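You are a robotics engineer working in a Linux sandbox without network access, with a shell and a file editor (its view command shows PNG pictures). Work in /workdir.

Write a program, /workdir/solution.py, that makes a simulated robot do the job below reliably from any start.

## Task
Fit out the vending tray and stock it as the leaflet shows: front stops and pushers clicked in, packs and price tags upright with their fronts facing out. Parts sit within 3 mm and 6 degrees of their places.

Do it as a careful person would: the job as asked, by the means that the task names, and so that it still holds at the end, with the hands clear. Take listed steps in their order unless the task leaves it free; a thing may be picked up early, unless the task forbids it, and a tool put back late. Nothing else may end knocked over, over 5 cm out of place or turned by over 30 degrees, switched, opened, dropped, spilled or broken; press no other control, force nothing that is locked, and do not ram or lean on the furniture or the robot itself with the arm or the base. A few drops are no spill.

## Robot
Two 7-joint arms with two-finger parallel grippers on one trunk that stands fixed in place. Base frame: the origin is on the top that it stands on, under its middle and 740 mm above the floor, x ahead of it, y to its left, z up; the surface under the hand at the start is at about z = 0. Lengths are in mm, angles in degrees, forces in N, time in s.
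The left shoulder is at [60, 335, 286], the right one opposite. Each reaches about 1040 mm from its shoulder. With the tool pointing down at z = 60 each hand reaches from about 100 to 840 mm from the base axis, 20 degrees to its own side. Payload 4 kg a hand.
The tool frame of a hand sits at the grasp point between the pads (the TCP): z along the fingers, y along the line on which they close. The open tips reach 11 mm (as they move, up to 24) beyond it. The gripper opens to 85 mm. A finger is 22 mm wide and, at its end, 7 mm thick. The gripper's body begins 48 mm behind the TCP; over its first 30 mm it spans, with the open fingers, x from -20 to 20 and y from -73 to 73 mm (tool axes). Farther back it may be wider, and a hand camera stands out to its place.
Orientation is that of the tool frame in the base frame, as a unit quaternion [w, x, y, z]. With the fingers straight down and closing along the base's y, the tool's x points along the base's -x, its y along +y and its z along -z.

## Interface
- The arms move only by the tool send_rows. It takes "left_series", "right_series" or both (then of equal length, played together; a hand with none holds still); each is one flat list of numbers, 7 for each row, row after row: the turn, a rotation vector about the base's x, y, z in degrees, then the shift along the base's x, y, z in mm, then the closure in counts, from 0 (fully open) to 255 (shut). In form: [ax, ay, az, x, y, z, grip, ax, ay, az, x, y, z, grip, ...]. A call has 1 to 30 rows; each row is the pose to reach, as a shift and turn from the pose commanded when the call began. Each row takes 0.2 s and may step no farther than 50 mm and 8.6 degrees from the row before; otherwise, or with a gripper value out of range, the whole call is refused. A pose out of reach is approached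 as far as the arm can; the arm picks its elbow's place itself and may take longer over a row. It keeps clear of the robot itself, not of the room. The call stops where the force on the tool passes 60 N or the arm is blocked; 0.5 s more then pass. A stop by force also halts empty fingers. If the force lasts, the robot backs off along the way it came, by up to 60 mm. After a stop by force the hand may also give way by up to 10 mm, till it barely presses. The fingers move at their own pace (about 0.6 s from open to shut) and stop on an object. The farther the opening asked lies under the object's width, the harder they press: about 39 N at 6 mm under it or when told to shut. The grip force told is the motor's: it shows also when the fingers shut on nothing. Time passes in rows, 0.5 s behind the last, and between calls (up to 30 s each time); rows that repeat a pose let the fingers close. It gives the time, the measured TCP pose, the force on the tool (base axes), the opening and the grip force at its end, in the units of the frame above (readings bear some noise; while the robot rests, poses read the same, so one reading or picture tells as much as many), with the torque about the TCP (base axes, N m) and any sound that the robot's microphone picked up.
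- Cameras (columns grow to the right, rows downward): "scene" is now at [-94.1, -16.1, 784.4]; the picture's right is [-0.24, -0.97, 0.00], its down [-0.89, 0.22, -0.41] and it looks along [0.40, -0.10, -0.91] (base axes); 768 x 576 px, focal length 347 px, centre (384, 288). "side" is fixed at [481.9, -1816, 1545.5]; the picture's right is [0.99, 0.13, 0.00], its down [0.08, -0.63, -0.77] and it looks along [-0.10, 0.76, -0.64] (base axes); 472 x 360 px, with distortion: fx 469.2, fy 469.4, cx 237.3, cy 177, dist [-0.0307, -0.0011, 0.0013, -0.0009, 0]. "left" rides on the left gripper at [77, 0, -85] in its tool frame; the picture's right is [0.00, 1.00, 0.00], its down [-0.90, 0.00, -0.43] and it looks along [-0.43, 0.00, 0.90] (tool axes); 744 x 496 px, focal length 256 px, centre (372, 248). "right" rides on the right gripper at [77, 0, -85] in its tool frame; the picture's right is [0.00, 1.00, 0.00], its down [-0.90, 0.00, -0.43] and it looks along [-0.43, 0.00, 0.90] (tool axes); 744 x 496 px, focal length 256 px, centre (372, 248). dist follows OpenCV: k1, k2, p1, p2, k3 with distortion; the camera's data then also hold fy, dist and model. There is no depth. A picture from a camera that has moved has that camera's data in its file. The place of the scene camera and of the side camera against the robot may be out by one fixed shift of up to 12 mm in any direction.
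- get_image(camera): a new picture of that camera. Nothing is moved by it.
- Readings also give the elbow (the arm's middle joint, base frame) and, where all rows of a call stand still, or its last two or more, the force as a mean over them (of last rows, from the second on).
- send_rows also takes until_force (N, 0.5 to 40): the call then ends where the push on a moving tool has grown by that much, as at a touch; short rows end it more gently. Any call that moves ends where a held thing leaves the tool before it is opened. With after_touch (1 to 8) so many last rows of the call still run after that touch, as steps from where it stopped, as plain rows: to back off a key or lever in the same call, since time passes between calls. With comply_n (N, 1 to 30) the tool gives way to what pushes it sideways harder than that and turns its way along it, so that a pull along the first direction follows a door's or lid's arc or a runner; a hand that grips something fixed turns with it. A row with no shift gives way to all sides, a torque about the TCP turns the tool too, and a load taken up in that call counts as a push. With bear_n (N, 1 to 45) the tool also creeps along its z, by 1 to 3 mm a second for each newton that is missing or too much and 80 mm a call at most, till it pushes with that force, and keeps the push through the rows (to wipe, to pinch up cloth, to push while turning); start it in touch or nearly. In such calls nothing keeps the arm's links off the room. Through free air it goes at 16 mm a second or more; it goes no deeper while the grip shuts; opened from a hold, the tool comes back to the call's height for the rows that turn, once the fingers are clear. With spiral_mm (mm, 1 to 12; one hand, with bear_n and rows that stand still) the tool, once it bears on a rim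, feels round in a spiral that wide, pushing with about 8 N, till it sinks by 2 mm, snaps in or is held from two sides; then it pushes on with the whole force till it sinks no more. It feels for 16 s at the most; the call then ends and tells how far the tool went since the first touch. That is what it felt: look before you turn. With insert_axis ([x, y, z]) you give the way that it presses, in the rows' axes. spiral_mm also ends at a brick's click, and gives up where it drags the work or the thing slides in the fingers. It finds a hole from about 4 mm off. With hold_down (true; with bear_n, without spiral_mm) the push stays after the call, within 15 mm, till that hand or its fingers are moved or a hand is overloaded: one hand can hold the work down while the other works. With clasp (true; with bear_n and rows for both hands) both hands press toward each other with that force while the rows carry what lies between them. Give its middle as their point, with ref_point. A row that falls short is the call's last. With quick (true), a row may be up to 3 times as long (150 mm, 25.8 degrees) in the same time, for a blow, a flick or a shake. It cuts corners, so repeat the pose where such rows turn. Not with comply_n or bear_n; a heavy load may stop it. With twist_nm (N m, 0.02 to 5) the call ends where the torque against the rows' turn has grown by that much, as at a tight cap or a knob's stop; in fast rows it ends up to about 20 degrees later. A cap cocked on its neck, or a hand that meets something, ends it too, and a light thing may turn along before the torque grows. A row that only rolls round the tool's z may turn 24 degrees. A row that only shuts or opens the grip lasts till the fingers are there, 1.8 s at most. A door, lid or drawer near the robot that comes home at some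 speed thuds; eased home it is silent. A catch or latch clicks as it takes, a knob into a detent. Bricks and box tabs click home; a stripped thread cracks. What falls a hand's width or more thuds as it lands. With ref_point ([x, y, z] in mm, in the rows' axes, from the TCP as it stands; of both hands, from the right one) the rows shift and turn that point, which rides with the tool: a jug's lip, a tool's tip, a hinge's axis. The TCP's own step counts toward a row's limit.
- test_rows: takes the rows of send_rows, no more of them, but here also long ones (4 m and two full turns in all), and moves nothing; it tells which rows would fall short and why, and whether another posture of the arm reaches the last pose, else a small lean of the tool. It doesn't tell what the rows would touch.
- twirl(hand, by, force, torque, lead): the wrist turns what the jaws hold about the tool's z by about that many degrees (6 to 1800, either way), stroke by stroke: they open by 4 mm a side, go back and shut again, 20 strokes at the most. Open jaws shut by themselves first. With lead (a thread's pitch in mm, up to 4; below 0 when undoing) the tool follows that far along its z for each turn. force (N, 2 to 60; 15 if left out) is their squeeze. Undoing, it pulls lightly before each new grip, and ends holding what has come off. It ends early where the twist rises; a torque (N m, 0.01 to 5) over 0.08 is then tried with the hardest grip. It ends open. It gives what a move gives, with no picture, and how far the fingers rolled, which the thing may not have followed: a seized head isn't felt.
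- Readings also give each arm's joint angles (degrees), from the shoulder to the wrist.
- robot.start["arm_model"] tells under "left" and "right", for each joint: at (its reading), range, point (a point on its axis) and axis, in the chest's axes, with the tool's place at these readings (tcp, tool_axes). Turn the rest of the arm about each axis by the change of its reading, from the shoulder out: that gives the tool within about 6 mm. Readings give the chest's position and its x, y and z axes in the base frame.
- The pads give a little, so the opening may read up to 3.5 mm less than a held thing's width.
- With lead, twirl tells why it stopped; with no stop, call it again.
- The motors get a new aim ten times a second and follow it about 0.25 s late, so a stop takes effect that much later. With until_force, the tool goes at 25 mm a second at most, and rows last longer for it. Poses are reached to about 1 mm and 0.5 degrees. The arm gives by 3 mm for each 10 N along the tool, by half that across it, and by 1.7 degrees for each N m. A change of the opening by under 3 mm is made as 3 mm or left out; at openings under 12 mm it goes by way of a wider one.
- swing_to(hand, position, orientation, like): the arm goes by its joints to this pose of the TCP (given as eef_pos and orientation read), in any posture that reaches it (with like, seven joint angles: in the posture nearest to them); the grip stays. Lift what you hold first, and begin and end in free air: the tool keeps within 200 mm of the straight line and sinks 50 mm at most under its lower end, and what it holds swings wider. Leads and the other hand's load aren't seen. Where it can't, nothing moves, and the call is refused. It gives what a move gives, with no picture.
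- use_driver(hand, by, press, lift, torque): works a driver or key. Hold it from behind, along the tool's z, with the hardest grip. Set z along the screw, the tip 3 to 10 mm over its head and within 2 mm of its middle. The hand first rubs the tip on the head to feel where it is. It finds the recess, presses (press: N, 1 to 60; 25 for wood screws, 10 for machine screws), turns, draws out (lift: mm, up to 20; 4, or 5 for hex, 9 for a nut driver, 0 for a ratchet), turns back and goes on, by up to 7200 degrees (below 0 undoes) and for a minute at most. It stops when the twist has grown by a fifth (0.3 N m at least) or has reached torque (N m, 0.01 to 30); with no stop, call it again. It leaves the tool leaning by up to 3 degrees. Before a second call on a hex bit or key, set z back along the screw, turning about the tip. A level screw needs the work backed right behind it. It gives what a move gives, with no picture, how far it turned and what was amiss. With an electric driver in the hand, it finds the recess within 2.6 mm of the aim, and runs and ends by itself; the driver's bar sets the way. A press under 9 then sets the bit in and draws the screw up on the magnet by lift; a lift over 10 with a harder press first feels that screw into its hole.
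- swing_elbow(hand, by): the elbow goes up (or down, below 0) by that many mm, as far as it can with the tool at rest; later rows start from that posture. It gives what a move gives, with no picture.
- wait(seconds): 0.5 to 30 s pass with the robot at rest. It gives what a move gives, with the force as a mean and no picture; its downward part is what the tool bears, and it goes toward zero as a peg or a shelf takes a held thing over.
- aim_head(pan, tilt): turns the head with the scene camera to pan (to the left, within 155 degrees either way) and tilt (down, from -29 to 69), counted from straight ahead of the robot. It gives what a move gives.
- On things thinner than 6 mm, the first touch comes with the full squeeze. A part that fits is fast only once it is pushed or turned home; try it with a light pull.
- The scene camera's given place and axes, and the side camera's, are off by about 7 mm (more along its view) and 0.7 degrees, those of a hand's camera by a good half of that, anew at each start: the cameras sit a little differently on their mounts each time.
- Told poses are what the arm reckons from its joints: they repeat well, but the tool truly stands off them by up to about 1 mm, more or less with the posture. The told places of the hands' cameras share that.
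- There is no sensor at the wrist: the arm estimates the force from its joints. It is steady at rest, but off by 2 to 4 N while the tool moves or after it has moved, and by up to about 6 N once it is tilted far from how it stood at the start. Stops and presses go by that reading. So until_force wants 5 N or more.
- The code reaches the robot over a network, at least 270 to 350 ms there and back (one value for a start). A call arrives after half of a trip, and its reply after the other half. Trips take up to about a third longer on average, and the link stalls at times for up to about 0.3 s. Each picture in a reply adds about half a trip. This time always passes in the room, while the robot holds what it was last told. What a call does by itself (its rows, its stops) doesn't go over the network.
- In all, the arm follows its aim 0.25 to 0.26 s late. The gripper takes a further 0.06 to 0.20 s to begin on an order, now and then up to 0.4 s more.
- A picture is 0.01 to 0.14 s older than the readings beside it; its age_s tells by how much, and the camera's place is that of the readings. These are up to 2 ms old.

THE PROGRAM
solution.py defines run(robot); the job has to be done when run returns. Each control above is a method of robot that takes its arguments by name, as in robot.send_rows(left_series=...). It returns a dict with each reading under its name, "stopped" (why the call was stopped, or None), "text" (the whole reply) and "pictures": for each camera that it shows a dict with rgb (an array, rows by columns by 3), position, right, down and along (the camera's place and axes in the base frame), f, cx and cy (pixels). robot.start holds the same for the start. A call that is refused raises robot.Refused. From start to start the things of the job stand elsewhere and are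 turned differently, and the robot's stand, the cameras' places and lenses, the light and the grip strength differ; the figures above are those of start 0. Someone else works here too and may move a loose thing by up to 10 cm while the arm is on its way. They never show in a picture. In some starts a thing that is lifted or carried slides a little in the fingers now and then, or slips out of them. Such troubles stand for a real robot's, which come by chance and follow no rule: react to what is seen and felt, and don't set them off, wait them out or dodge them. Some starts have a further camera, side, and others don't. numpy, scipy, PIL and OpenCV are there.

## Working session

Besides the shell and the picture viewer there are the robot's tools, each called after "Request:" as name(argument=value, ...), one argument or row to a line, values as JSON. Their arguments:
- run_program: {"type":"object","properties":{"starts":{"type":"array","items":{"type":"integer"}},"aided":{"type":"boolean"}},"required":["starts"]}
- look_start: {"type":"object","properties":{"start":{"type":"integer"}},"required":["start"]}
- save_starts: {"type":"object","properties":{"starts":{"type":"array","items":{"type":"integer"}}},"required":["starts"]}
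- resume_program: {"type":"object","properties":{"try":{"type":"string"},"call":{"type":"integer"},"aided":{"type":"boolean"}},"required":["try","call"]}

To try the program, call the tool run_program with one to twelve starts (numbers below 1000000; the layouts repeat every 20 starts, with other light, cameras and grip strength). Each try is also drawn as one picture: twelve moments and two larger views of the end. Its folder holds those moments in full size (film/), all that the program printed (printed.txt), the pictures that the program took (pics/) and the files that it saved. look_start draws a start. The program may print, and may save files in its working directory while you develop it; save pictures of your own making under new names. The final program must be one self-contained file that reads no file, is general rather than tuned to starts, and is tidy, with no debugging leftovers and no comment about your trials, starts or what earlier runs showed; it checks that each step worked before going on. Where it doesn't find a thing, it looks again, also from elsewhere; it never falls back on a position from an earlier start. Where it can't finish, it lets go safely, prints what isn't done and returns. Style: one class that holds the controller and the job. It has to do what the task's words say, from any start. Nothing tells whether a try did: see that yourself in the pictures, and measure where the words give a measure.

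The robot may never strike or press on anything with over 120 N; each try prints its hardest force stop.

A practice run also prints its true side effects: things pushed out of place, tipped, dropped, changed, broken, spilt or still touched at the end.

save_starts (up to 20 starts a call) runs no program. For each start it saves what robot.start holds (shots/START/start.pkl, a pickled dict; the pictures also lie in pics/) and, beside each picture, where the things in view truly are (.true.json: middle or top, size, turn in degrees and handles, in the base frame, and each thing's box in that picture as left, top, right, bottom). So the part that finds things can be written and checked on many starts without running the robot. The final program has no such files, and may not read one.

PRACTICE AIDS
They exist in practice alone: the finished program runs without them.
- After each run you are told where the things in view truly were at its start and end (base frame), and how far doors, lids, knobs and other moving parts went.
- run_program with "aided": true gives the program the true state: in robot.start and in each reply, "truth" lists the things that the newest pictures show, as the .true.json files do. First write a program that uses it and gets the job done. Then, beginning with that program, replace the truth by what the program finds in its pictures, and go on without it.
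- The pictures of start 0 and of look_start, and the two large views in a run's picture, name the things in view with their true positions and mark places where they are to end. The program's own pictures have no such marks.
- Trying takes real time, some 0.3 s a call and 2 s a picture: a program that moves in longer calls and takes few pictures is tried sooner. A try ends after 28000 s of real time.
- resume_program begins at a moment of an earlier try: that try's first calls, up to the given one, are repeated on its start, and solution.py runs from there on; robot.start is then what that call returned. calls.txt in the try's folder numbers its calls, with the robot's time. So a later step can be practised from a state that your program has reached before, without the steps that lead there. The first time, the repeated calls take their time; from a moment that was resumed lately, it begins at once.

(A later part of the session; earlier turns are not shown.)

```bash
cd /workdir; sed -n 1,345p src/f_job.py
```

```text
# ---------------------------------------------------------------- the job

HOVER, CRUISE = 55.0, 120.0
PARKED = {hand: pointing_down(300, 620 * side, 300, 60 * side) for hand, side in SIDE.items()}
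HOLDER_SLOTS = [HOLDER @ shift(0, y, 4) for y in (-75, 0, 75)]
SPIRAL = np.array([radius * np.exp(2j * np.pi * radius) for radius in 0.62 * np.sqrt(np.arange(48))])


def leaflet_steps():
    """The leaflet's steps in order: for each place its part, its spot on the plate, the height that
    the part clears above and just before its seat, and whether it clicks in."""
    def place(shape, colour, x, y, clear, entry, clicks=False):
        return Record(shape=shape, colour=colour, pose=shift(x, y, PLATE), clear=clear, entry=entry,
                      clicks=clicks, part=None, name=f"{colour} {shape.name} at x {x:.0f}, y {y:.0f}")

    return ([place(DIVIDER, "white", -8.2, y, 28, 18) for y in (-100, -40, 40, 100)]
            + [place(STOP, "blue", -71.7, y, 48, 18, True) for y in LANES.values()]
            + [place(PUSHER, "orange", 5.7, y, 48, 12, True) for y in LANES.values()]
            + [place(TAG, colour, -100.4, y, 30, 18) for colour, y in LANES.items()]
            + [place(SMALL_PACK, colour, x, LANES[colour], clear, clear - 4)
               for colour in ("purple", "teal") for x, clear in ((-21.9, 58), (-49.4, 82))]
            + [place(LARGE_PACK, "red", -35.6, 0, 82, 54)])


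def new_part(shape, colour):
    prints = () if colour not in LANES else (TAG_FRONT,) if shape is TAG else (
        PACK_FRONTS[colour], PACK_BACK, PACK_SIDES)
    return Record(shape=shape, colour=colour, prints=prints, pose=None, last=None, lead=0.0,
                  hand=None, grip=None, place=None)


class Stocker:
    """Controls the two arms and works through the leaflet. A step that goes wrong raises RuntimeError."""

    def __init__(self, robot):
        self.robot, self.state = robot, robot.start
        self.aims = {hand: self.tool(hand) for hand in SIDE}
        self.gaps = {hand: 85.0 for hand in SIDE}
        self.mounts, self.shunned, self.wound = {}, [], set()
        self.snapped = self.upset = False
        self.tray = self.bench = self.leaflet = None
        self.places = leaflet_steps()
        self.parts = sorted((new_part(place.shape, place.colour) for place in self.places),
                            key=lambda part: (not part.prints, -part.shape.size.prod()))

    # ------------------------------------------------------------ what is where

    def tool(self, hand):
        pose = shift(*self.state[hand + "_eef_pos"])
        pose[:3, :3] = Rotation.from_quat(np.roll(self.state[hand + "_orientation"], -1)).as_matrix()
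        return pose

    def held(self, hand):
        return next((part for part in self.parts if part.hand == hand), None)

    def standing(self, but=None):
        """The parts that are known to be somewhere out of the hands."""
        return [part for part in self.parts if part is not but and part.pose is not None and not part.hand]

    def missing(self):
        return [part for part in self.parts if part.pose is None and not part.hand]

    def fixtures(self):
        known = [(self.tray, TRAY_BOXES), (self.bench, BENCH_BOXES), (self.leaflet, LEAFLET_BOXES)]
        return np.concatenate([NO_BOXES] + [placed(pose, boxes) for pose, boxes in known if pose is not None])

    def load(self, hand):
        """The hand and what it holds, in the tool frame."""
        part = self.held(hand)
        return np.concatenate([gripper_boxes(self.state[hand + "_finger_gap"]),
                               placed(part.grip, part.shape.boxes) if part else NO_BOXES])

    def arm(self, hand):
        elbow, wrist = self.state[hand + "_elbow"], apply(self.tool(hand), -HAND_LENGTH * Z)
        return np.array([limb(SHOULDERS[hand], elbow, 48), limb(elbow, wrist, 45)])

    def obstacles(self, but=None, hand=None):
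        """Everything that a hand must keep off; given the hand, the other arm too."""
        boxes = [[TABLE], BODY_BOXES, self.fixtures(), part_boxes(self.standing(but))]
        if hand:
            boxes += [self.arm(OTHER[hand]), placed(self.tool(OTHER[hand]), self.load(OTHER[hand]))]
        return np.concatenate(boxes)

    # ------------------------------------------------------------ moving

    def send(self, hand, poses, **options):
        """Plays tool poses as rows from the pose last commanded; tells whether the call was stopped."""
        aim = self.aims[hand]
        grip = int(np.clip(round(255 * (1 - self.gaps[hand] / 85.3)), 0, 255))
        rows = [float(value) for pose in poses
                for value in (*turn_between(aim, pose), *(pose - aim)[:3, 3], grip)]
        self.state = self.robot.send_rows(**{hand + "_series": rows}, **options)
        self.aims[hand] = self.tool(hand) if self.state["stopped"] else poses[-1]
        self.snapped |= "snap" in self.state["text"]
        for holder, part in zip(SIDE, map(self.held, SIDE)):
            if part and (self.state[holder + "_finger_gap"] < max(part.width - 6, 0.8)
                         or self.state[holder + "_finger_force"] < 4):
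                part.hand, part.pose, part.last = None, None, self.tool(holder)[:3, 3]
                raise RuntimeError(f"the {part.shape.name} left the hand")
        return bool(self.state["stopped"])

    def follow(self, hand, rows):
        """Moves through free air and checks that the hand arrives."""
        for first in range(0, len(rows), 30):
            if self.send(hand, rows[first:first + 30]):
                raise RuntimeError(f"the {hand} hand was stopped: {self.state['stopped']}")
            gap, angle = apart(self.tool(hand), self.aims[hand])
            self.aims[hand] = between(self.aims[hand], self.tool(hand), 1.0 if gap > 2 or angle > 1.5 else 0.25)
            if gap > 8 or angle > 4:
                self.shunned.append((hand, rows[-1]))
                self.wound.add(hand)
                raise RuntimeError(f"the {hand} hand fell short of its pose")

    def glide(self, hand, goal):
        self.follow(hand, in_steps([self.aims[hand], goal], 15.0, 8.0))

    def travel(self, hand, goal, gap=None, low=False):
        """Takes the hand to a pose by a clear route: above all the parts, or low among the known ones."""
        if hand in self.wound or self.state[hand + "_joint angles"][5] < 0:
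            self.unwind(hand)
        load = self.load(hand)
        if gap is not None:
            self.gaps[hand], load = gap, np.concatenate([load, gripper_boxes(gap)])
        if max(apart(self.tool(hand), goal)) < 10:
            return self.glide(hand, goal)
        rows = route(hand, self.tool(hand), goal, self.state[hand + "_joint angles"][6], load,
                     self.obstacles(hand=hand), 0 if low and not self.missing() else CRUISE)
        if not rows:
            self.shunned.append((hand, goal))
            raise RuntimeError(f"no clear way for the {hand} hand")
        self.follow(hand, rows)

    def feel(self, hand, goal, force, length=3.0):
        """Moves straight toward a pose until the hand meets something; tells whether it did."""
        steps = in_steps([self.aims[hand], goal], length, 3.0)
        return any(self.send(hand, steps[first:first + 30], until_force=force)
                   for first in range(0, len(steps), 30))

    def set_gap(self, hand, gap):
        self.gaps[hand] = gap
        self.send(hand, [self.aims[hand]] * 2)
        return self.state[hand + "_finger_gap"]

    def park(self, hand):
        """Takes a hand out of the other's way."""
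        if apart(self.tool(hand), PARKED[hand])[0] > 20:
            self.travel(hand, PARKED[hand])

    def unwind(self, hand):
        """Swings an arm whose wrist has flipped or met a joint's end back into its usual posture."""
        self.wound.discard(hand)
        here, goal = self.tool(hand), PARKED[hand]
        self.feel(hand, raised(here, max(300 - here[2, 3], 0)), 15, 6.0)
        self.aims[hand] = self.tool(hand)
        if self.tool(hand)[2, 3] > 200:
            self.state = self.robot.swing_to(
                hand=hand, position=goal[:3, 3].tolist(),
                orientation=np.roll(Rotation.from_matrix(goal[:3, :3]).as_quat(), 1).tolist(),
                like=arm_postures(SHOULDERS[hand], SIDE[hand], goal, SWIVELS[0])[0].tolist())
            self.aims[hand] = self.tool(hand)

    # ------------------------------------------------------------ looking

    def look(self, camera):
        view = make_view(self.robot.get_image(camera=camera)["pictures"][camera])
        view.hand, view.camera = camera, view.told @ self.mounts.get(camera, np.eye(4))
        hands = {hand: placed(self.tool(hand), gripper_boxes(self.state[hand + "_finger_gap"])) for hand in SIDE}
        own = hands.pop(camera, NO_BOXES)[:-3]
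        view.screens = np.concatenate([own, *hands.values(), BODY_BOXES, *map(self.arm, SIDE)])
        view.blind = box_mask(view, grown(own, 3))
        return view

    def look_from(self, hand, x, y, z, yaw):
        """A picture with the hand's camera at this place and the fingers open."""
        self.travel(hand, pointing_down(x, y, z, yaw) @ shift(-77, 0, 85), 85.0)
        return self.look(hand)

    def find_tray(self):
        """The tray's rough pose, from the head."""
        for pan, tilt in ((0, 62), (-25, 55), (25, 55), (0, 45)):
            self.state = self.robot.aim_head(pan=pan, tilt=tilt)
            view = self.look("scene")
            score, pose = match_tray(view, (350, 0), 300, range(-30, 31, 3), 3.0)
            if score > 0.4:
                return view, fit_lines(view, STRIPES, pose, np.array([5, 5, 0.1, 0.1, 0.1, 2]), reaches=(3, 2))[0]
        raise RuntimeError("the tray is not to be seen")

    def survey(self):
        """Finds the tray, sets the cameras right by it, and finds the leaflet and all the parts."""
        for hand in SIDE:
            self.park(hand)
        scene, self.tray = self.find_tray()
        self.leaflet = find_leaflet(scene, self.tray)[1]
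        x, y = self.tray[:2, 3]
        over_tray, beside = [scene], []
        for hand, side in SIDE.items():
            over_tray += [self.look_from(hand, x + dx, y + side * dy, z, side * yaw) for dx, dy, z, yaw in (
                (-40, -30, 400, 90), (50, 30, 230, 150), (-10, -50, 155, 90), (-60, 0, 230, 10))]
            beside += [self.look_from(hand, there, y + side * 230, 380, side * 90)
                       for there in (max(x - 110, 230), x + 110)]
            self.park(hand)
        sightings, yaw = [], heading(self.tray, DIVIDER)
        for view in over_tray:
            pose = match_tray(view, (x, y), 30, [yaw], 1.5)[1]
            _, edges, count = fit_lines(view, STRIPES, pose, np.array([5, 5, 8, 1, 1, 2]), reaches=(6, 4, 2))
            sightings += [(view, edges)] * (count > 40)
        if any(sum(view.hand == hand for view, _ in sightings) < 2 for hand in SIDE):
            raise RuntimeError("the hand cameras do not show the tray")
        self.tray, self.mounts = calibrate(sightings, self.tray)
        for view in over_tray + beside:
            view.camera = view.told @ self.mounts.get(view.hand, np.eye(4))
        self.bench = fit_lines(over_tray[1], FRAME, self.tray, np.array([2, 2, 0.1, 0.1, 0.1, 2]))[0]
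        self.leaflet = find_leaflet(scene, self.bench)[1]
        self.account(over_tray + beside)

    def note(self, part, found):
        """Takes over a fit; which way round a print is stays as it was unless the fit shows it better."""
        pose = found.pose
        known = part.pose is not None and difference(part.shape, pose, part.pose)[1] < 30
        if known and (not part.prints or found.lead < min(part.lead, 6)):
            pose = min((pose @ flip for flip in part.shape.alike), key=lambda way: apart(way, part.pose)[1])
        part.pose, part.lead = pose, max(found.lead, part.lead if known else 0)
        part.last = pose[:3, 3]

    def seek(self, views, part, hints):
        """Finds a part in these views, or marks it as missing."""
        found = sought(views, part, self.standing(part), self.fixtures(), hints)
        if found.merit > LIKELY:
            self.note(part, found)
        else:
            part.pose = None

    def account(self, views):
        for part in self.missing():
            self.seek(views, part, [self.bench @ slot for slot in HOLDER_SLOTS] if part.shape is TAG else [])

    def refresh(self, view, focus=None):
        """Checks the loose parts in view against the picture; those near the focus are measured anew."""
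        for part in sorted(self.standing(), key=lambda part: part is not focus):
            if part is focus:
                middle = shift(*apply(part.pose, part.shape.middle))
                self.seek([view], part, [part.pose, middle @ turn("z", 180) @ inverse(middle) @ part.pose])
            elif not part.place and best_views([view], part, part.pose):
                away = np.linalg.norm(part.pose[:2, 3] - view.camera[:2, 3])
                if away < 0.9 * view.camera[2, 3] + 40:
                    found = judge([view], part, [part.pose], self.standing(part), self.fixtures())
                    if found.share > 0.6 and found.merit < 0.3:
                        part.pose = None
                    elif found.share > 0.8 and found.merit > SURE and view.camera[2, 3] < 260:
                        self.note(part, found)
        self.account([view])

    def view_of(self, spot, height, used, slant=0.15):
        """Looks down on a spot from a side that is not among the directions used before."""
        yaws = np.arange(-150.0, 181.0, 30.0)
        tools = np.array([pointing_down(*spot[:2], height, yaw) @ shift(slant * height - 77, 0, 85) for yaw in yaws])
        cost = tightness(hand_clearance(tools, np.full(len(yaws), 85.0), self.obstacles(), 30.0), 10, 30)
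        cost += sum(2.0 * (np.abs(wrap(yaws - yaw)) < 70) for yaw in used)
        costs = {hand: cost + reach_cost(hand, tools) + self.shunning(hand, tools)
                 + np.linalg.norm(self.tool(hand)[:2, 3] - spot[:2]) / 400 for hand in SIDE}
        hand = min(costs, key=lambda hand: costs[hand].min())
        if np.isinf(costs[hand].min()):
            return []
        used.append(yaws[costs[hand].argmin()])
        self.park(OTHER[hand])
        self.travel(hand, tools[costs[hand].argmin()], 85.0)
        return [self.look(hand)]

    def search(self):
        """Looks for the missing parts: where they were last, then from the head, then all over the table."""
        x, y = self.tray[:2, 3]
        spots = [(part.last, height) for height in (300, 330) for part in self.missing() if part.last is not None]
        spots += [None] + [(np.array([there, y + dy]), 400) for dy in (0, 260, -260, 480, -480)
                           for there in (170, x + 130)]
        views, used = [], []
        for spot in spots:
            if not self.missing():
                return
            if spot is None:
                for hand in SIDE:
                    self.park(hand)
            seen = self.view_of(*spot, used) if spot else [self.look("scene")]
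            for view in seen:
                self.refresh(view)
            views += seen
            used = used[-1:]
            self.account(views)

    def read_print(self, part):
        """Looks at a printed part's faces until it is sure which one is the front."""
        facing = np.degrees(np.arctan2(part.pose[1, 0], part.pose[0, 0]))
        used = [facing + 90, facing - 90]
        for _ in range(3):
            if part.prints and part.pose is not None and part.lead < 4:
                for view in self.view_of(part.last, 250, used, 0.45):
                    self.refresh(view, part)

    def track_tray(self, view):
        """Measures the tray anew in a close view, as it has some play in its frame."""
        held = [placed(self.tool(hand), self.load(hand)[len(gripper_boxes(0)):]) for hand in SIDE]
        boxes = np.concatenate([part_boxes(self.standing()), self.fixtures(), *held])
        pose, _, count = fit_lines(view, STRIPES, self.tray, np.array([2, 2, 0.01, 0.01, 0.01, 0.4]), boxes, (5, 3, 2))
        if count >= 12:
            self.tray = shift(*pose[:2, 3]) @ turn("z", heading(pose, DIVIDER))
            for place in self.places:
                if place.part:
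                    place.part.pose = self.tray @ place.pose

    def fault(self, view, part, place):
        """What this view shows to be wrong with a part in its place, if anything."""
        seat = self.tray @ place.pose
        found = seat_fit([view], part, seat, self.standing(part), self.fixtures())
        gap, angle = difference(part.shape, found.pose, seat)
        if found.share < 0.3:
            return None
        if found.merit < 0.45:
            return "is not in its place"
        if gap > 2.5 or angle > 4.5:
            return f"is off by {gap:.1f} mm and {angle:.1f} degrees"
        if part.prints and found.lead > 6 and apart(found.pose, seat)[1] > 90:
            return "faces the wrong way"
        return None

    # ------------------------------------------------------------ planning

    def shunning(self, hand, tools):
        """Extra cost for tool poses like those that have gone wrong."""
        cost = np.zeros(len(tools))
        for who, pose in self.shunned:
            near = np.linalg.norm((tools - pose)[:, :2, 3], axis=1) < 30
            cost += 3.0 * (who == hand) * near * (np.sum(tools[:, :3, :3] * pose[:3, :3], (1, 2)) > 2.92)
        return cost

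    def costs_at(self, hand, part, pose, rise, extras):
        cost, opening = grasp_costs(hand, part, pose, self.obstacles(part), rise, extras)
        return cost + self.shunning(hand, pose @ part.shape.grasps.pose), opening

    def seatings(self, part, place):
        """For each hand: the cost of each grasp at the place, and the part's pose there."""
        ways = np.array([place.pose @ flip for flip in (part.shape.alike[:1] if part.prints else part.shape.alike)])
        found = {}
        for hand in SIDE:
            costs = np.array([self.costs_at(hand, part, self.tray @ way, place.clear, (8,))[0] for way in ways])
```

```bash
cd /workdir; sed -n 345,680p src/f_job.py; cat foot.py
```

```text
            costs = np.array([self.costs_at(hand, part, self.tray @ way, place.clear, (8,))[0] for way in ways])
            found[hand] = costs.min(0) + seating_costs(part), ways[costs.argmin(0)]
        return found

    def transfer(self, part, giver, first, width, seatings):
        """The best grasp for the other hand to take the part over with, and where."""
        grasps, (x, y) = part.shape.grasps, self.tray[:2, 3]
        cost = seatings[OTHER[giver]][0] + hold_costs(part)
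        which = np.argsort(cost)[:min(60, np.isfinite(cost).sum())]
        cost = cost[which] + tightness(hands_apart(first, width, grasps.pose[which], grasps.width[which]), 4, 14)
        spots = [(380, y + SIDE[giver] * 230, 190), (380, y - SIDE[giver] * 230, 190),
                 (x + 50, 0, 220), (x + 50, 0, 300)]
        best = Record(cost=np.inf)
        for k in np.argsort(cost)[:4]:
            if cost[k] + 0.5 < best.cost:
                extra, pose = meeting_place(giver, first, grasps.pose[which[k]], spots, self.obstacles(part))
                if cost[k] + extra < best.cost:
                    best = Record(cost=cost[k] + extra, grasp=which[k], meeting=pose)
        return best

    def plan(self, part, seatings, present=None):
        """The best way to pick this part up for its place, by one hand alone or to be handed over."""
        level = resting(part, part.pose, self.fixtures())
        pose = level if apart(level, part.pose)[1] < 12 and apart(level, part.pose)[0] < 7 else part.pose
        grasps, options, picks = part.shape.grasps, [], {}
        tools = pose @ grasps.pose
        for hand in SIDE:
            cost, opening = self.costs_at(hand, part, pose, HOVER, (14, 8))
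            cost += hold_costs(part) + np.linalg.norm(self.tool(hand)[:2, 3] - pose[:2, 3]) / 1000
            if hand == present:
                cost -= 0.5 * (np.sum(tools[:, :3, :3] * self.tool(hand)[:3, :3], (1, 2)) > 2.8)
            picks[hand] = cost, opening
            options += [(np.min(cost + seatings[hand][0]), hand, np.argmin(cost + seatings[hand][0]), False)]
        for hand, (cost, _) in picks.items():
            left = cost.copy()
            for _ in range(10):
                k = np.argmin(left)
                if left[k] + 5 >= min(options)[0]:
                    break
                options += [(cost[k] + 4 + self.transfer(part, hand, grasps.pose[k], grasps.width[k], seatings).cost,
                             hand, k, True)]
                left[(np.linalg.norm((tools - tools[k])[:, :3, 3], axis=1) < 12)
                     & (np.sum(tools[:, :3, :3] * tools[k, :3, :3], (1, 2)) > 2.95)] = np.inf
        cost, hand, k, handed = min(options)
        return Record(cost=cost, part=part, pose=pose, hand=hand, grasp=k, tool=tools[k], handed=handed,
                      opening=picks[hand][1][k])

    # ------------------------------------------------------------ handling

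    def approach(self, plan, seatings):
        """Brings a hand over a part, looking first from above everything and then from close by."""
        part, close = plan.part, False
        for _ in range(6):
            if np.isinf(plan.cost):
                raise RuntimeError(f"the {part.shape.name} cannot be grasped where it is")
            height = HOVER if close else max(HOVER, CRUISE + 25 - plan.tool[2, 3])
            self.park(OTHER[plan.hand])
            self.travel(plan.hand, raised(plan.tool, height), plan.opening, close)
            self.refresh(self.look(plan.hand), part)
            if height == HOVER and not self.missing():
                self.read_print(part)
            if self.missing():
                raise RuntimeError(f"a {self.missing()[0].shape.name} is not where it was")
            plan = self.plan(part, seatings, plan.hand)
            gap, angle = apart(self.tool(plan.hand), raised(plan.tool, height))
            close = np.isfinite(plan.cost) and gap < 30 and angle < 20
            if close and height == HOVER:
                return plan
        raise RuntimeError(f"the {part.shape.name} does not stay in one place")

    def grip(self, hand, part, k, pose):
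        """Shuts the fingers on a part that stands at pose, gently on a pack, and checks the hold."""
        grasps = part.shape.grasps
        width, opening = grasps.width[k], self.gaps[hand]
        gap = self.set_gap(hand, width - 3 if part.shape in (SMALL_PACK, LARGE_PACK) else max(width - 10, 0))
        if not max(width - 4, 1) < gap < width + 1.8 or self.state[hand + "_finger_force"] < 8:
            self.set_gap(hand, opening)
            raise RuntimeError(f"the fingers closed to {gap:.1f} mm on a {part.shape.name} {width:.0f} mm wide")
        grip = inverse(self.tool(hand)) @ pose
        nominal = inverse(grasps.pose[k])
        part.grip = shift(*(apply(grip, grasps.contact[k]) - apply(nominal, grasps.contact[k])) * (1, 0, 1)) @ nominal
        part.hand, part.width, part.grasp = hand, width, k

    def pick(self, plan, seatings):
        """Picks a part up; gives the plan as it stands after the close look."""
        plan = self.approach(plan, seatings)
        hand, grasps = plan.hand, plan.part.shape.grasps
        self.travel(hand, raised(plan.tool, HOVER - 4), plan.opening, True)
        try:
            if grasps.depth[plan.grasp] < 8:
                self.feel(hand, raised(plan.tool, 14), 9)
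                self.feel(hand, raised(plan.tool, -5), 7, 2.0)
                spare = tip_reach(grasps.width[plan.grasp]) - tip_reach(plan.opening) - 0.5
                self.glide(hand, raised(self.tool(hand), max(spare, 0)))
            else:
                self.feel(hand, plan.tool, 9, 4.0)
            if (self.tool(hand) - plan.tool)[2, 3] > 3.5:
                raise RuntimeError("the fingers met something on their way down")
            self.grip(hand, plan.part, plan.grasp, plan.pose)
        except RuntimeError:
            self.shunned.append((hand, plan.tool))
            raise
        self.glide(hand, raised(self.tool(hand), 45))
        return plan

    def hand_over(self, part, seatings):
        """Passes the held part to the other hand."""
        giver, taker, grasps, width = part.hand, OTHER[part.hand], part.shape.grasps, part.width
        way = self.transfer(part, giver, inverse(part.grip), width, seatings)
        if np.isinf(way.cost):
            raise RuntimeError(f"the {part.shape.name} cannot be handed over as it is held")
        self.travel(giver, way.meeting @ inverse(part.grip), low=True)
        pose = self.tool(giver) @ part.grip
        goal = pose @ grasps.pose[way.grasp]
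        self.travel(taker, goal @ shift(z=-60), min(grasps.width[way.grasp] + 16, 85))
        try:
            self.glide(taker, goal @ shift(z=-30))
            if self.feel(taker, goal, 9):
                raise RuntimeError("the taking hand met something")
            self.grip(taker, part, way.grasp, pose)
        except RuntimeError:
            self.glide(taker, goal @ shift(z=-80))
            raise
        self.set_gap(giver, min(width + 12, 85))
        self.glide(giver, self.tool(giver) @ shift(z=-70))
        self.park(giver)

    def let_go(self, hand):
        part = self.held(hand)
        part.hand, part.pose = None, self.tool(hand) @ part.grip
        part.last = part.pose[:3, 3]
        self.set_gap(hand, min(part.width + 8, 85))
        self.glide(hand, raised(self.tool(hand), 45))

    def put_down(self, hand):
        """Sets the held part down on a free spot of the table, upright if the grip allows it."""
        part, here = self.held(hand), self.tool(hand)
        ways = np.array([rest @ flip @ inverse(part.grip) for rest in part.shape.rests for flip in part.shape.alike])
        depth = -corners(placed(ways, gripper_boxes(part.width)))[..., 2].min((1, 2))
        way = ways[np.argmin(lean_of(ways) + 5 * np.maximum(depth, 0) - 25 * ((ways @ part.grip)[:, 2, 2] > 0.9))]
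        tools = np.array([shift(x, y) @ turn("z", yaw) @ way for x in range(200, 561, 40)
                          for y in range(-520, 521, 40) for yaw in range(0, 360, 60)])
        spots = tools @ part.grip
        cost = reach_cost(hand, tools) + self.shunning(hand, tools) + np.linalg.norm((tools - here)[:, :2, 3], axis=1) / 400
        cost += ramp(spots[:, 0, 3], 320, 200)
        boxes = self.obstacles(hand=hand)[1:]
        cost += tightness(clearance(placed(tools, self.load(hand)), boxes), 8, 30)
        cost += tightness(clearance(placed(spots, part.shape.boxes), boxes, 80.0), 10, 80)
        goal = tools[np.argmin(cost)]
        self.travel(hand, raised(goal, 20), low=True)
        self.feel(hand, raised(goal, -15), 7, 2.0)
        self.let_go(hand)

    def move_aside(self, parts):
        """Takes the first of these parts that can be grasped at all to a free spot of the table."""
        anyhow = {hand: (0.0, None) for hand in SIDE}
        for part in parts:
            plan = self.plan(part, anyhow)
            if np.isfinite(plan.cost):
                return self.put_down(self.pick(plan, anyhow).hand)
        raise RuntimeError(f"the {parts[0].shape.name} cannot be grasped where it is")

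    def free_hands(self):
        """Lifts both hands clear and sets down what they hold; a part that is stuck is left where it is."""
        for hand in sorted(SIDE, key=lambda hand: bool(self.held(hand))):
            here = self.tool(hand)
            if here[2, 3] < 140 and self.feel(hand, raised(here, 50), 14, 5.0) and self.held(hand):
                self.let_go(hand)
            if self.held(hand):
                self.park(OTHER[hand])
                self.put_down(hand)

    # ------------------------------------------------------------ seating

    def stir(self, hand, goal):
        """Rubs the held part round a widening spiral on what it rests on; tells whether it dropped."""
        start = (self.tool(hand) - goal)[:3, 3]
        for arc in np.split(SPIRAL, 8):
            stopped = self.send(hand, [shift(*start + (spot.real, spot.imag, -3.5)) @ goal for spot in arc])
            here = (self.tool(hand) - goal)[:3, 3]
            if here[2] < start[2] - 1.6 or stopped or self.snapped:
                self.send(hand, [shift(*here) @ goal])
                return not stopped
        self.send(hand, [shift(*start) @ goal] * 2)
        return False

    def lower(self, hand, goal, place):
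        """Lowers the held part by feel; gives the height over its seat at which it comes to rest."""
        touched = self.feel(hand, raised(goal, place.entry), 8, 4.0)
        for _ in range(5):
            if not touched:
                self.feel(hand, shift(*(self.aims[hand] - goal)[:2, 3], -5) @ goal, 7, 1.5 if place.entry < 30 else 3.0)
            seated = (self.tool(hand) - goal)[2, 3] < (2.6 if place.clicks else 4.5)
            if seated or self.snapped or not self.stir(hand, goal):
                break
            touched = False
        return (self.tool(hand) - goal)[2, 3]

    def press(self, hand, part, place, most):
        """Pushes down, harder step by step, until the part is heard to snap in or the hand slides."""
        start, rest, force = self.tool(hand), self.state[hand + "_wrist_force"][2], 0.0
        for wanted in range(12, most + 1, 7):
            if self.snapped or (start - self.tool(hand))[2, 3] > 4:
                break
            aim = self.aims[hand]
            if self.send(hand, in_steps([aim, raised(aim, -0.45 * max(wanted - force, 1))], 3.0, 3.0)):
                break
            force = self.state[hand + "_wrist_force"][2] - rest
        self.send(hand, [shift(*(self.tool(hand) - self.aims[hand])[:3, 3]) @ self.aims[hand]])
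        if self.snapped:
            part.place, place.part = place, part

    def thumb_in(self, hand, part, place, goal):
        """Presses on a part's top with the shut finger tips, which push harder than a pinch can."""
        on_top = raised(goal, PLATE + part.shape.size[2] + tip_reach(0) - goal[2, 3])
        self.travel(hand, raised(on_top, 15), 0.0, True)
        self.feel(hand, raised(on_top, -5), 7, 1.5)
        self.press(hand, part, place, 54)
        self.glide(hand, raised(on_top, 30))
        if not place.part:
            raise RuntimeError(f"the {part.shape.name} does not click in")

    def confirm(self, hand, part, place):
        """Checks from a little to one side that the part just let go sits in its place."""
        here = self.tool(hand)
        inward = np.sign((self.tray - here)[:3, 3] @ here[:3, 1])
        self.travel(hand, raised(here @ shift(y=45 * inward), 20), low=True)
        view = self.look(hand)
        self.track_tray(view)
        fault = self.fault(view, part, place)
        if fault:
            self.seek([view], part, [part.pose])
            raise RuntimeError(f"the {part.shape.name} {fault}")

    def seat(self, part, place, seatings):
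        """Sets the held part in its place; it is seated once it is heard to click, or seen to sit right."""
        hand, self.snapped = part.hand, False
        target = seatings[hand][1][part.grasp] @ inverse(part.grip)
        self.travel(hand, raised(self.tray @ target, place.clear), low=True)
        self.track_tray(self.look(hand))
        goal = self.tray @ target
        self.glide(hand, raised(goal, place.clear - 2))
        if self.lower(hand, goal, place) > 5 and not self.snapped:
            raise RuntimeError(f"the {part.shape.name} does not go into its place")
        if place.clicks:
            self.press(hand, part, place, 40)
        self.let_go(hand)
        if not place.part:
            self.confirm(hand, part, place)
            if place.clicks:
                self.thumb_in(hand, part, place, goal)
        part.pose, part.place, place.part = self.tray @ place.pose, place, part

    # ------------------------------------------------------------ the leaflet's steps

    def loose(self):
        return [part for part in self.standing() if not part.place]

    def bring(self, place):
        """Seats the part that is easiest to bring to this place, after clearing what is in the way."""
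        tray = placed(self.tray, TRAY_BOXES[1:2])
        for part in self.loose():
            if box_distance(apply(part.pose, part.shape.middle) * (1, 1, 0), tray) < 1:
                self.move_aside([part])
        parts = [part for part in self.loose() if (part.shape, part.colour) == (place.shape, place.colour)]
        if not parts:
            raise RuntimeError(f"no {place.colour} {place.shape.name} is to be found")
        seatings = self.seatings(parts[0], place)
        plan = min((self.plan(part, seatings) for part in parts), key=lambda plan: plan.cost)
        if np.isinf(plan.cost):
            near = sorted(self.loose(), key=lambda part: apart(part.pose, plan.pose)[0])
            self.move_aside(near[:3])
            plan = self.plan(plan.part, seatings)
        plan = self.pick(plan, seatings)
        if plan.handed:
            self.hand_over(plan.part, seatings)
        self.seat(plan.part, place, seatings)

    def attempt(self, name, step, tries):
        """Tries a step anew after each setback; tells whether it worked."""
        for _ in range(tries):
            try:
                step()
                return True
            except (RuntimeError, self.robot.Refused) as setback:
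                print(f"{name}: {setback}")
                self.upset = True
        return False

    def fill(self, place):
        """Fills a place; after a setback the hands are freed and the parts found again first."""
        if self.upset or self.missing():
            self.free_hands()
            self.search()
            self.upset = False
        if not place.part:
            self.bring(place)

    def inspect(self):
        """Looks the stocked tray over from two sides; a part that both show amiss gives up its place."""
        views, used = [], [90.0, -90.0]
        for _ in range(2):
            views += self.view_of(apply(self.tray, (-40, 0, 0)), 290, used, 0.4)
        for view in views:
            self.track_tray(view)
        for place in self.places:
            faults = [self.fault(view, place.part, place) for view in views]
            if faults and all(faults) and not place.clicks:
                print(f"{place.name}: it {faults[0]}")
                part, place.part.place, place.part = place.part, None, None
                self.seek(views, part, [part.pose])

    def withdraw(self):
        self.free_hands()
        for hand in SIDE:
            self.park(hand)

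    def stock(self):
        """Fills the open places in the leaflet's order; tells whether all are filled."""
        return all(self.attempt(place.name, lambda: self.fill(place), 8) for place in self.places if not place.part)

    def work(self):
        if self.attempt("Survey", self.survey, 3) and self.stock():
            self.attempt("Inspection", self.inspect, 2)
            self.stock()
        self.attempt("Withdrawing", self.withdraw, 4)
        undone = [place.name for place in self.places if not place.part]
        print("Not done: " + "; ".join(undone) if undone else "The tray is fitted out and stocked.")


def run(robot):
    Stocker(robot).work()


# ==== development logging (not part of the final program)
import pickle as _pk, time as _tm, traceback as _tb
np.set_printoptions(precision=1, suppress=True, linewidth=200)
_LOG = open("log.txt", "w"); _N = [0]; _J = [None]
def _L(*a): print(f"{_J[0].state['clock']:6.1f}", *a, file=_LOG, flush=True)
def _d(a, b): return f"{(a - b)[:3, 3]}{turn_between(b, a)}"
def _snap(self):
    return dict(state={k: v for k, v in self.state.items() if k not in ("pictures", "arm_model")}, gaps=dict(self.gaps), mounts=self.mounts, tray=self.tray, bench=self.bench, leaflet=self.leaflet, shunned=list(self.shunned),
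                parts=[{**vars(p), "shape": p.shape.name, "place": None if not p.place else [q is p.place for q in self.places].index(True)} for p in self.parts])
def _wrap(name, after=None, before=None):
    f = getattr(Stocker, name)
    def g(self, *a, **k):
        _J[0] = self
        c = before(self, *a, **k) if before else None
        try: r = f(self, *a, **k)
        except Exception as e:
            if not getattr(e, "told", 0): e.told = 1; _L("!!", name, e)
            raise
        if after: after(self, r, c, *a, **k)
        return r
    setattr(Stocker, name, g)
def _look(self, view, c, cam):
    _N[0] += 1; view.n = _N[0]
    _pk.dump(dict(_snap(self), cam=cam, pic={**_PIC[0], "rgb": cv2.imencode(".png", _PIC[0]["rgb"])[1]}, truth=_PIC[1]), open(f"v{_N[0]:03d}.pkl", "wb"))
    p = self.held(cam) if cam in SIDE else None
    _L("look", _N[0], cam, "call", _PIC[2], *(("HELD", _true(p, self.tool(cam) @ p.grip)) if p else ()))
def _send(self, r, c, hand, poses, **k):
    s = self.state; t = [l[:200] for l in s["text"].split("\n") if not l.startswith(("left_", "right_", "chest", "head", "clock", "left joints", "right joints", "stopped in"))]
    _L("  ", hand[0], len(poses), k.get("until_force", ""), "STOP " + s["stopped"][10:75] if s["stopped"] else "", np.array(s[hand + "_eef_pos"]), "e", _d(self.tool(hand), poses[-1]), "F", np.array(s[hand + "_wrist_force"]), "g", s[hand + "_finger_gap"], s[hand + "_finger_force"], *t)
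def _true(part, pose=None):
    pose = part.pose if pose is None else pose
    c = apply(pose, part.shape.middle)
    m = [t for t in _PIC[1] or [] if np.allclose(sorted(t["size"]), sorted(part.shape.size), atol=1.1) and np.linalg.norm(c - t["centre"]) < 25]
    m.sort(key=lambda t: np.linalg.norm(c - t["centre"]))
    return f"true-est {m[0]['centre'] - c} yaw {wrap(m[0]['yaw'] + 90 - np.degrees(np.arctan2(pose[1, 0], pose[0, 0]))):.0f} tilt {m[0]['tilt']}" if m else ""
def _note(self, r, c, part, f):
    _L("    note", part.colour, part.shape.name, apply(part.pose, part.shape.middle), f"t{np.degrees(np.arccos(np.clip(part.pose[2, 2], -1, 1))):.0f} m{f.merit:.2f} sh{f.share:.2f} L{f.lead:.0f}", _true(part))
_PIC = [None, None, 0]
_wrap("look", _look); _wrap("send", _send); _wrap("note", _note)
_wrap("track_tray", lambda s, r, c, v: _L("  tray", _d(s.tray, c), "same" if c is s.tray else ""), lambda s, v: s.tray)
_wrap("plan", lambda s, r, c, *a: _L("  plan", r.hand, f"{r.cost:.1f}", "handed" if r.handed else "", r.tool[:3, 3], f"lean {lean_of(r.tool):.0f} open {r.opening:.0f} cpu {_tm.process_time() - c:.1f}"), lambda *a: _tm.process_time())
_wrap("survey", lambda s, r, c: _L("survey", s.tray[:2, 3], f"{heading(s.tray, DIVIDER):.2f} {heading(s.bench, DIVIDER):.2f}", s.bench[:2, 3], s.leaflet[:2, 3], {k: (m[:3, 3], turn_between(np.eye(4), m)) for k, m in s.mounts.items()}, "missing", [p.shape.name for p in s.missing()]))
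_sf = seat_fit
def seat_fit(views, part, seat, *a):
    f = _sf(views, part, seat, *a)
    _L("  FIT", part.colour, part.shape.name, f"m{f.merit:.2f} sh{f.share:.2f} L{f.lead:.0f}", apply(f.pose - seat, part.shape.middle), f"{difference(part.shape, f.pose, seat)[1]:.1f}", _true(part, seat)); return f
_wrap("stir", lambda s, r, c, h, g: _L("  STIR", r, c[0], "->", (s.tool(h) - g)[:3, 3], f"{s.state['clock'] - c[1]:.0f}s"), lambda s, h, g: ((s.tool(h) - g)[:3, 3], s.state["clock"]))
_wrap("lower", lambda s, r, c, h, g, p: _L("  LOW", (s.tool(h) - g)[:3, 3]))
_wrap("seat", lambda s, r, c, p, pl, se: _L("OK", pl.name))
def _fill(s, place):
    _L("== fill", place.name, "call", _PIC[2]); _pk.dump(_snap(s), open(f"c{_PIC[2]:04d}.pkl", "wb"))
_wrap("fill", None, _fill)
for _n in ("hand_over", "free_hands", "search", "put_down", "press", "thumb_in", "move_aside", "unwind", "inspect", "withdraw", "view_of"): _wrap(_n, None, lambda s, *a, _n=_n: _L("-", _n))
_wrap("pick"); _wrap("bring")
class _Proxy:
    def __init__(s, r): s._r = r; s.start = r.start; s.Refused = r.Refused
    def __getattr__(s, n):
        def g(**k):
            _PIC[2] += 1; r = getattr(s._r, n)(**k)
            if n == "get_image": _PIC[:2] = r["pictures"][k["camera"]], r.get("truth")
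            return r
        return g
def restore(job, c):
    S = {x.name: x for x in (DIVIDER, STOP, PUSHER, TAG, SMALL_PACK, LARGE_PACK)}
    for k in ("gaps", "mounts", "tray", "bench", "leaflet", "shunned"): setattr(job, k, c[k])
    for p, q in zip(job.parts, c["parts"]):
        vars(p).update(q, shape=S[q["shape"]], place=None if q["place"] is None else job.places[q["place"]])
        if p.place: p.place.part = p
def run(robot):
    job = Stocker(_Proxy(robot)); _J[0] = job
    if RESUME:
        restore(job, _pk.loads(RESUME)); job.survey = lambda: None
    if ONLY: job.stock = lambda: all(job.attempt(p.name, lambda: job.fill(p), 8) for p in [job.places[k] for k in ONLY] if not p.part) and False
    try: job.work()
    except Exception: _tb.print_exc(); _L(_tb.format_exc())
    print("cpu", round(_tm.process_time()), "clock", job.state["clock"])
```

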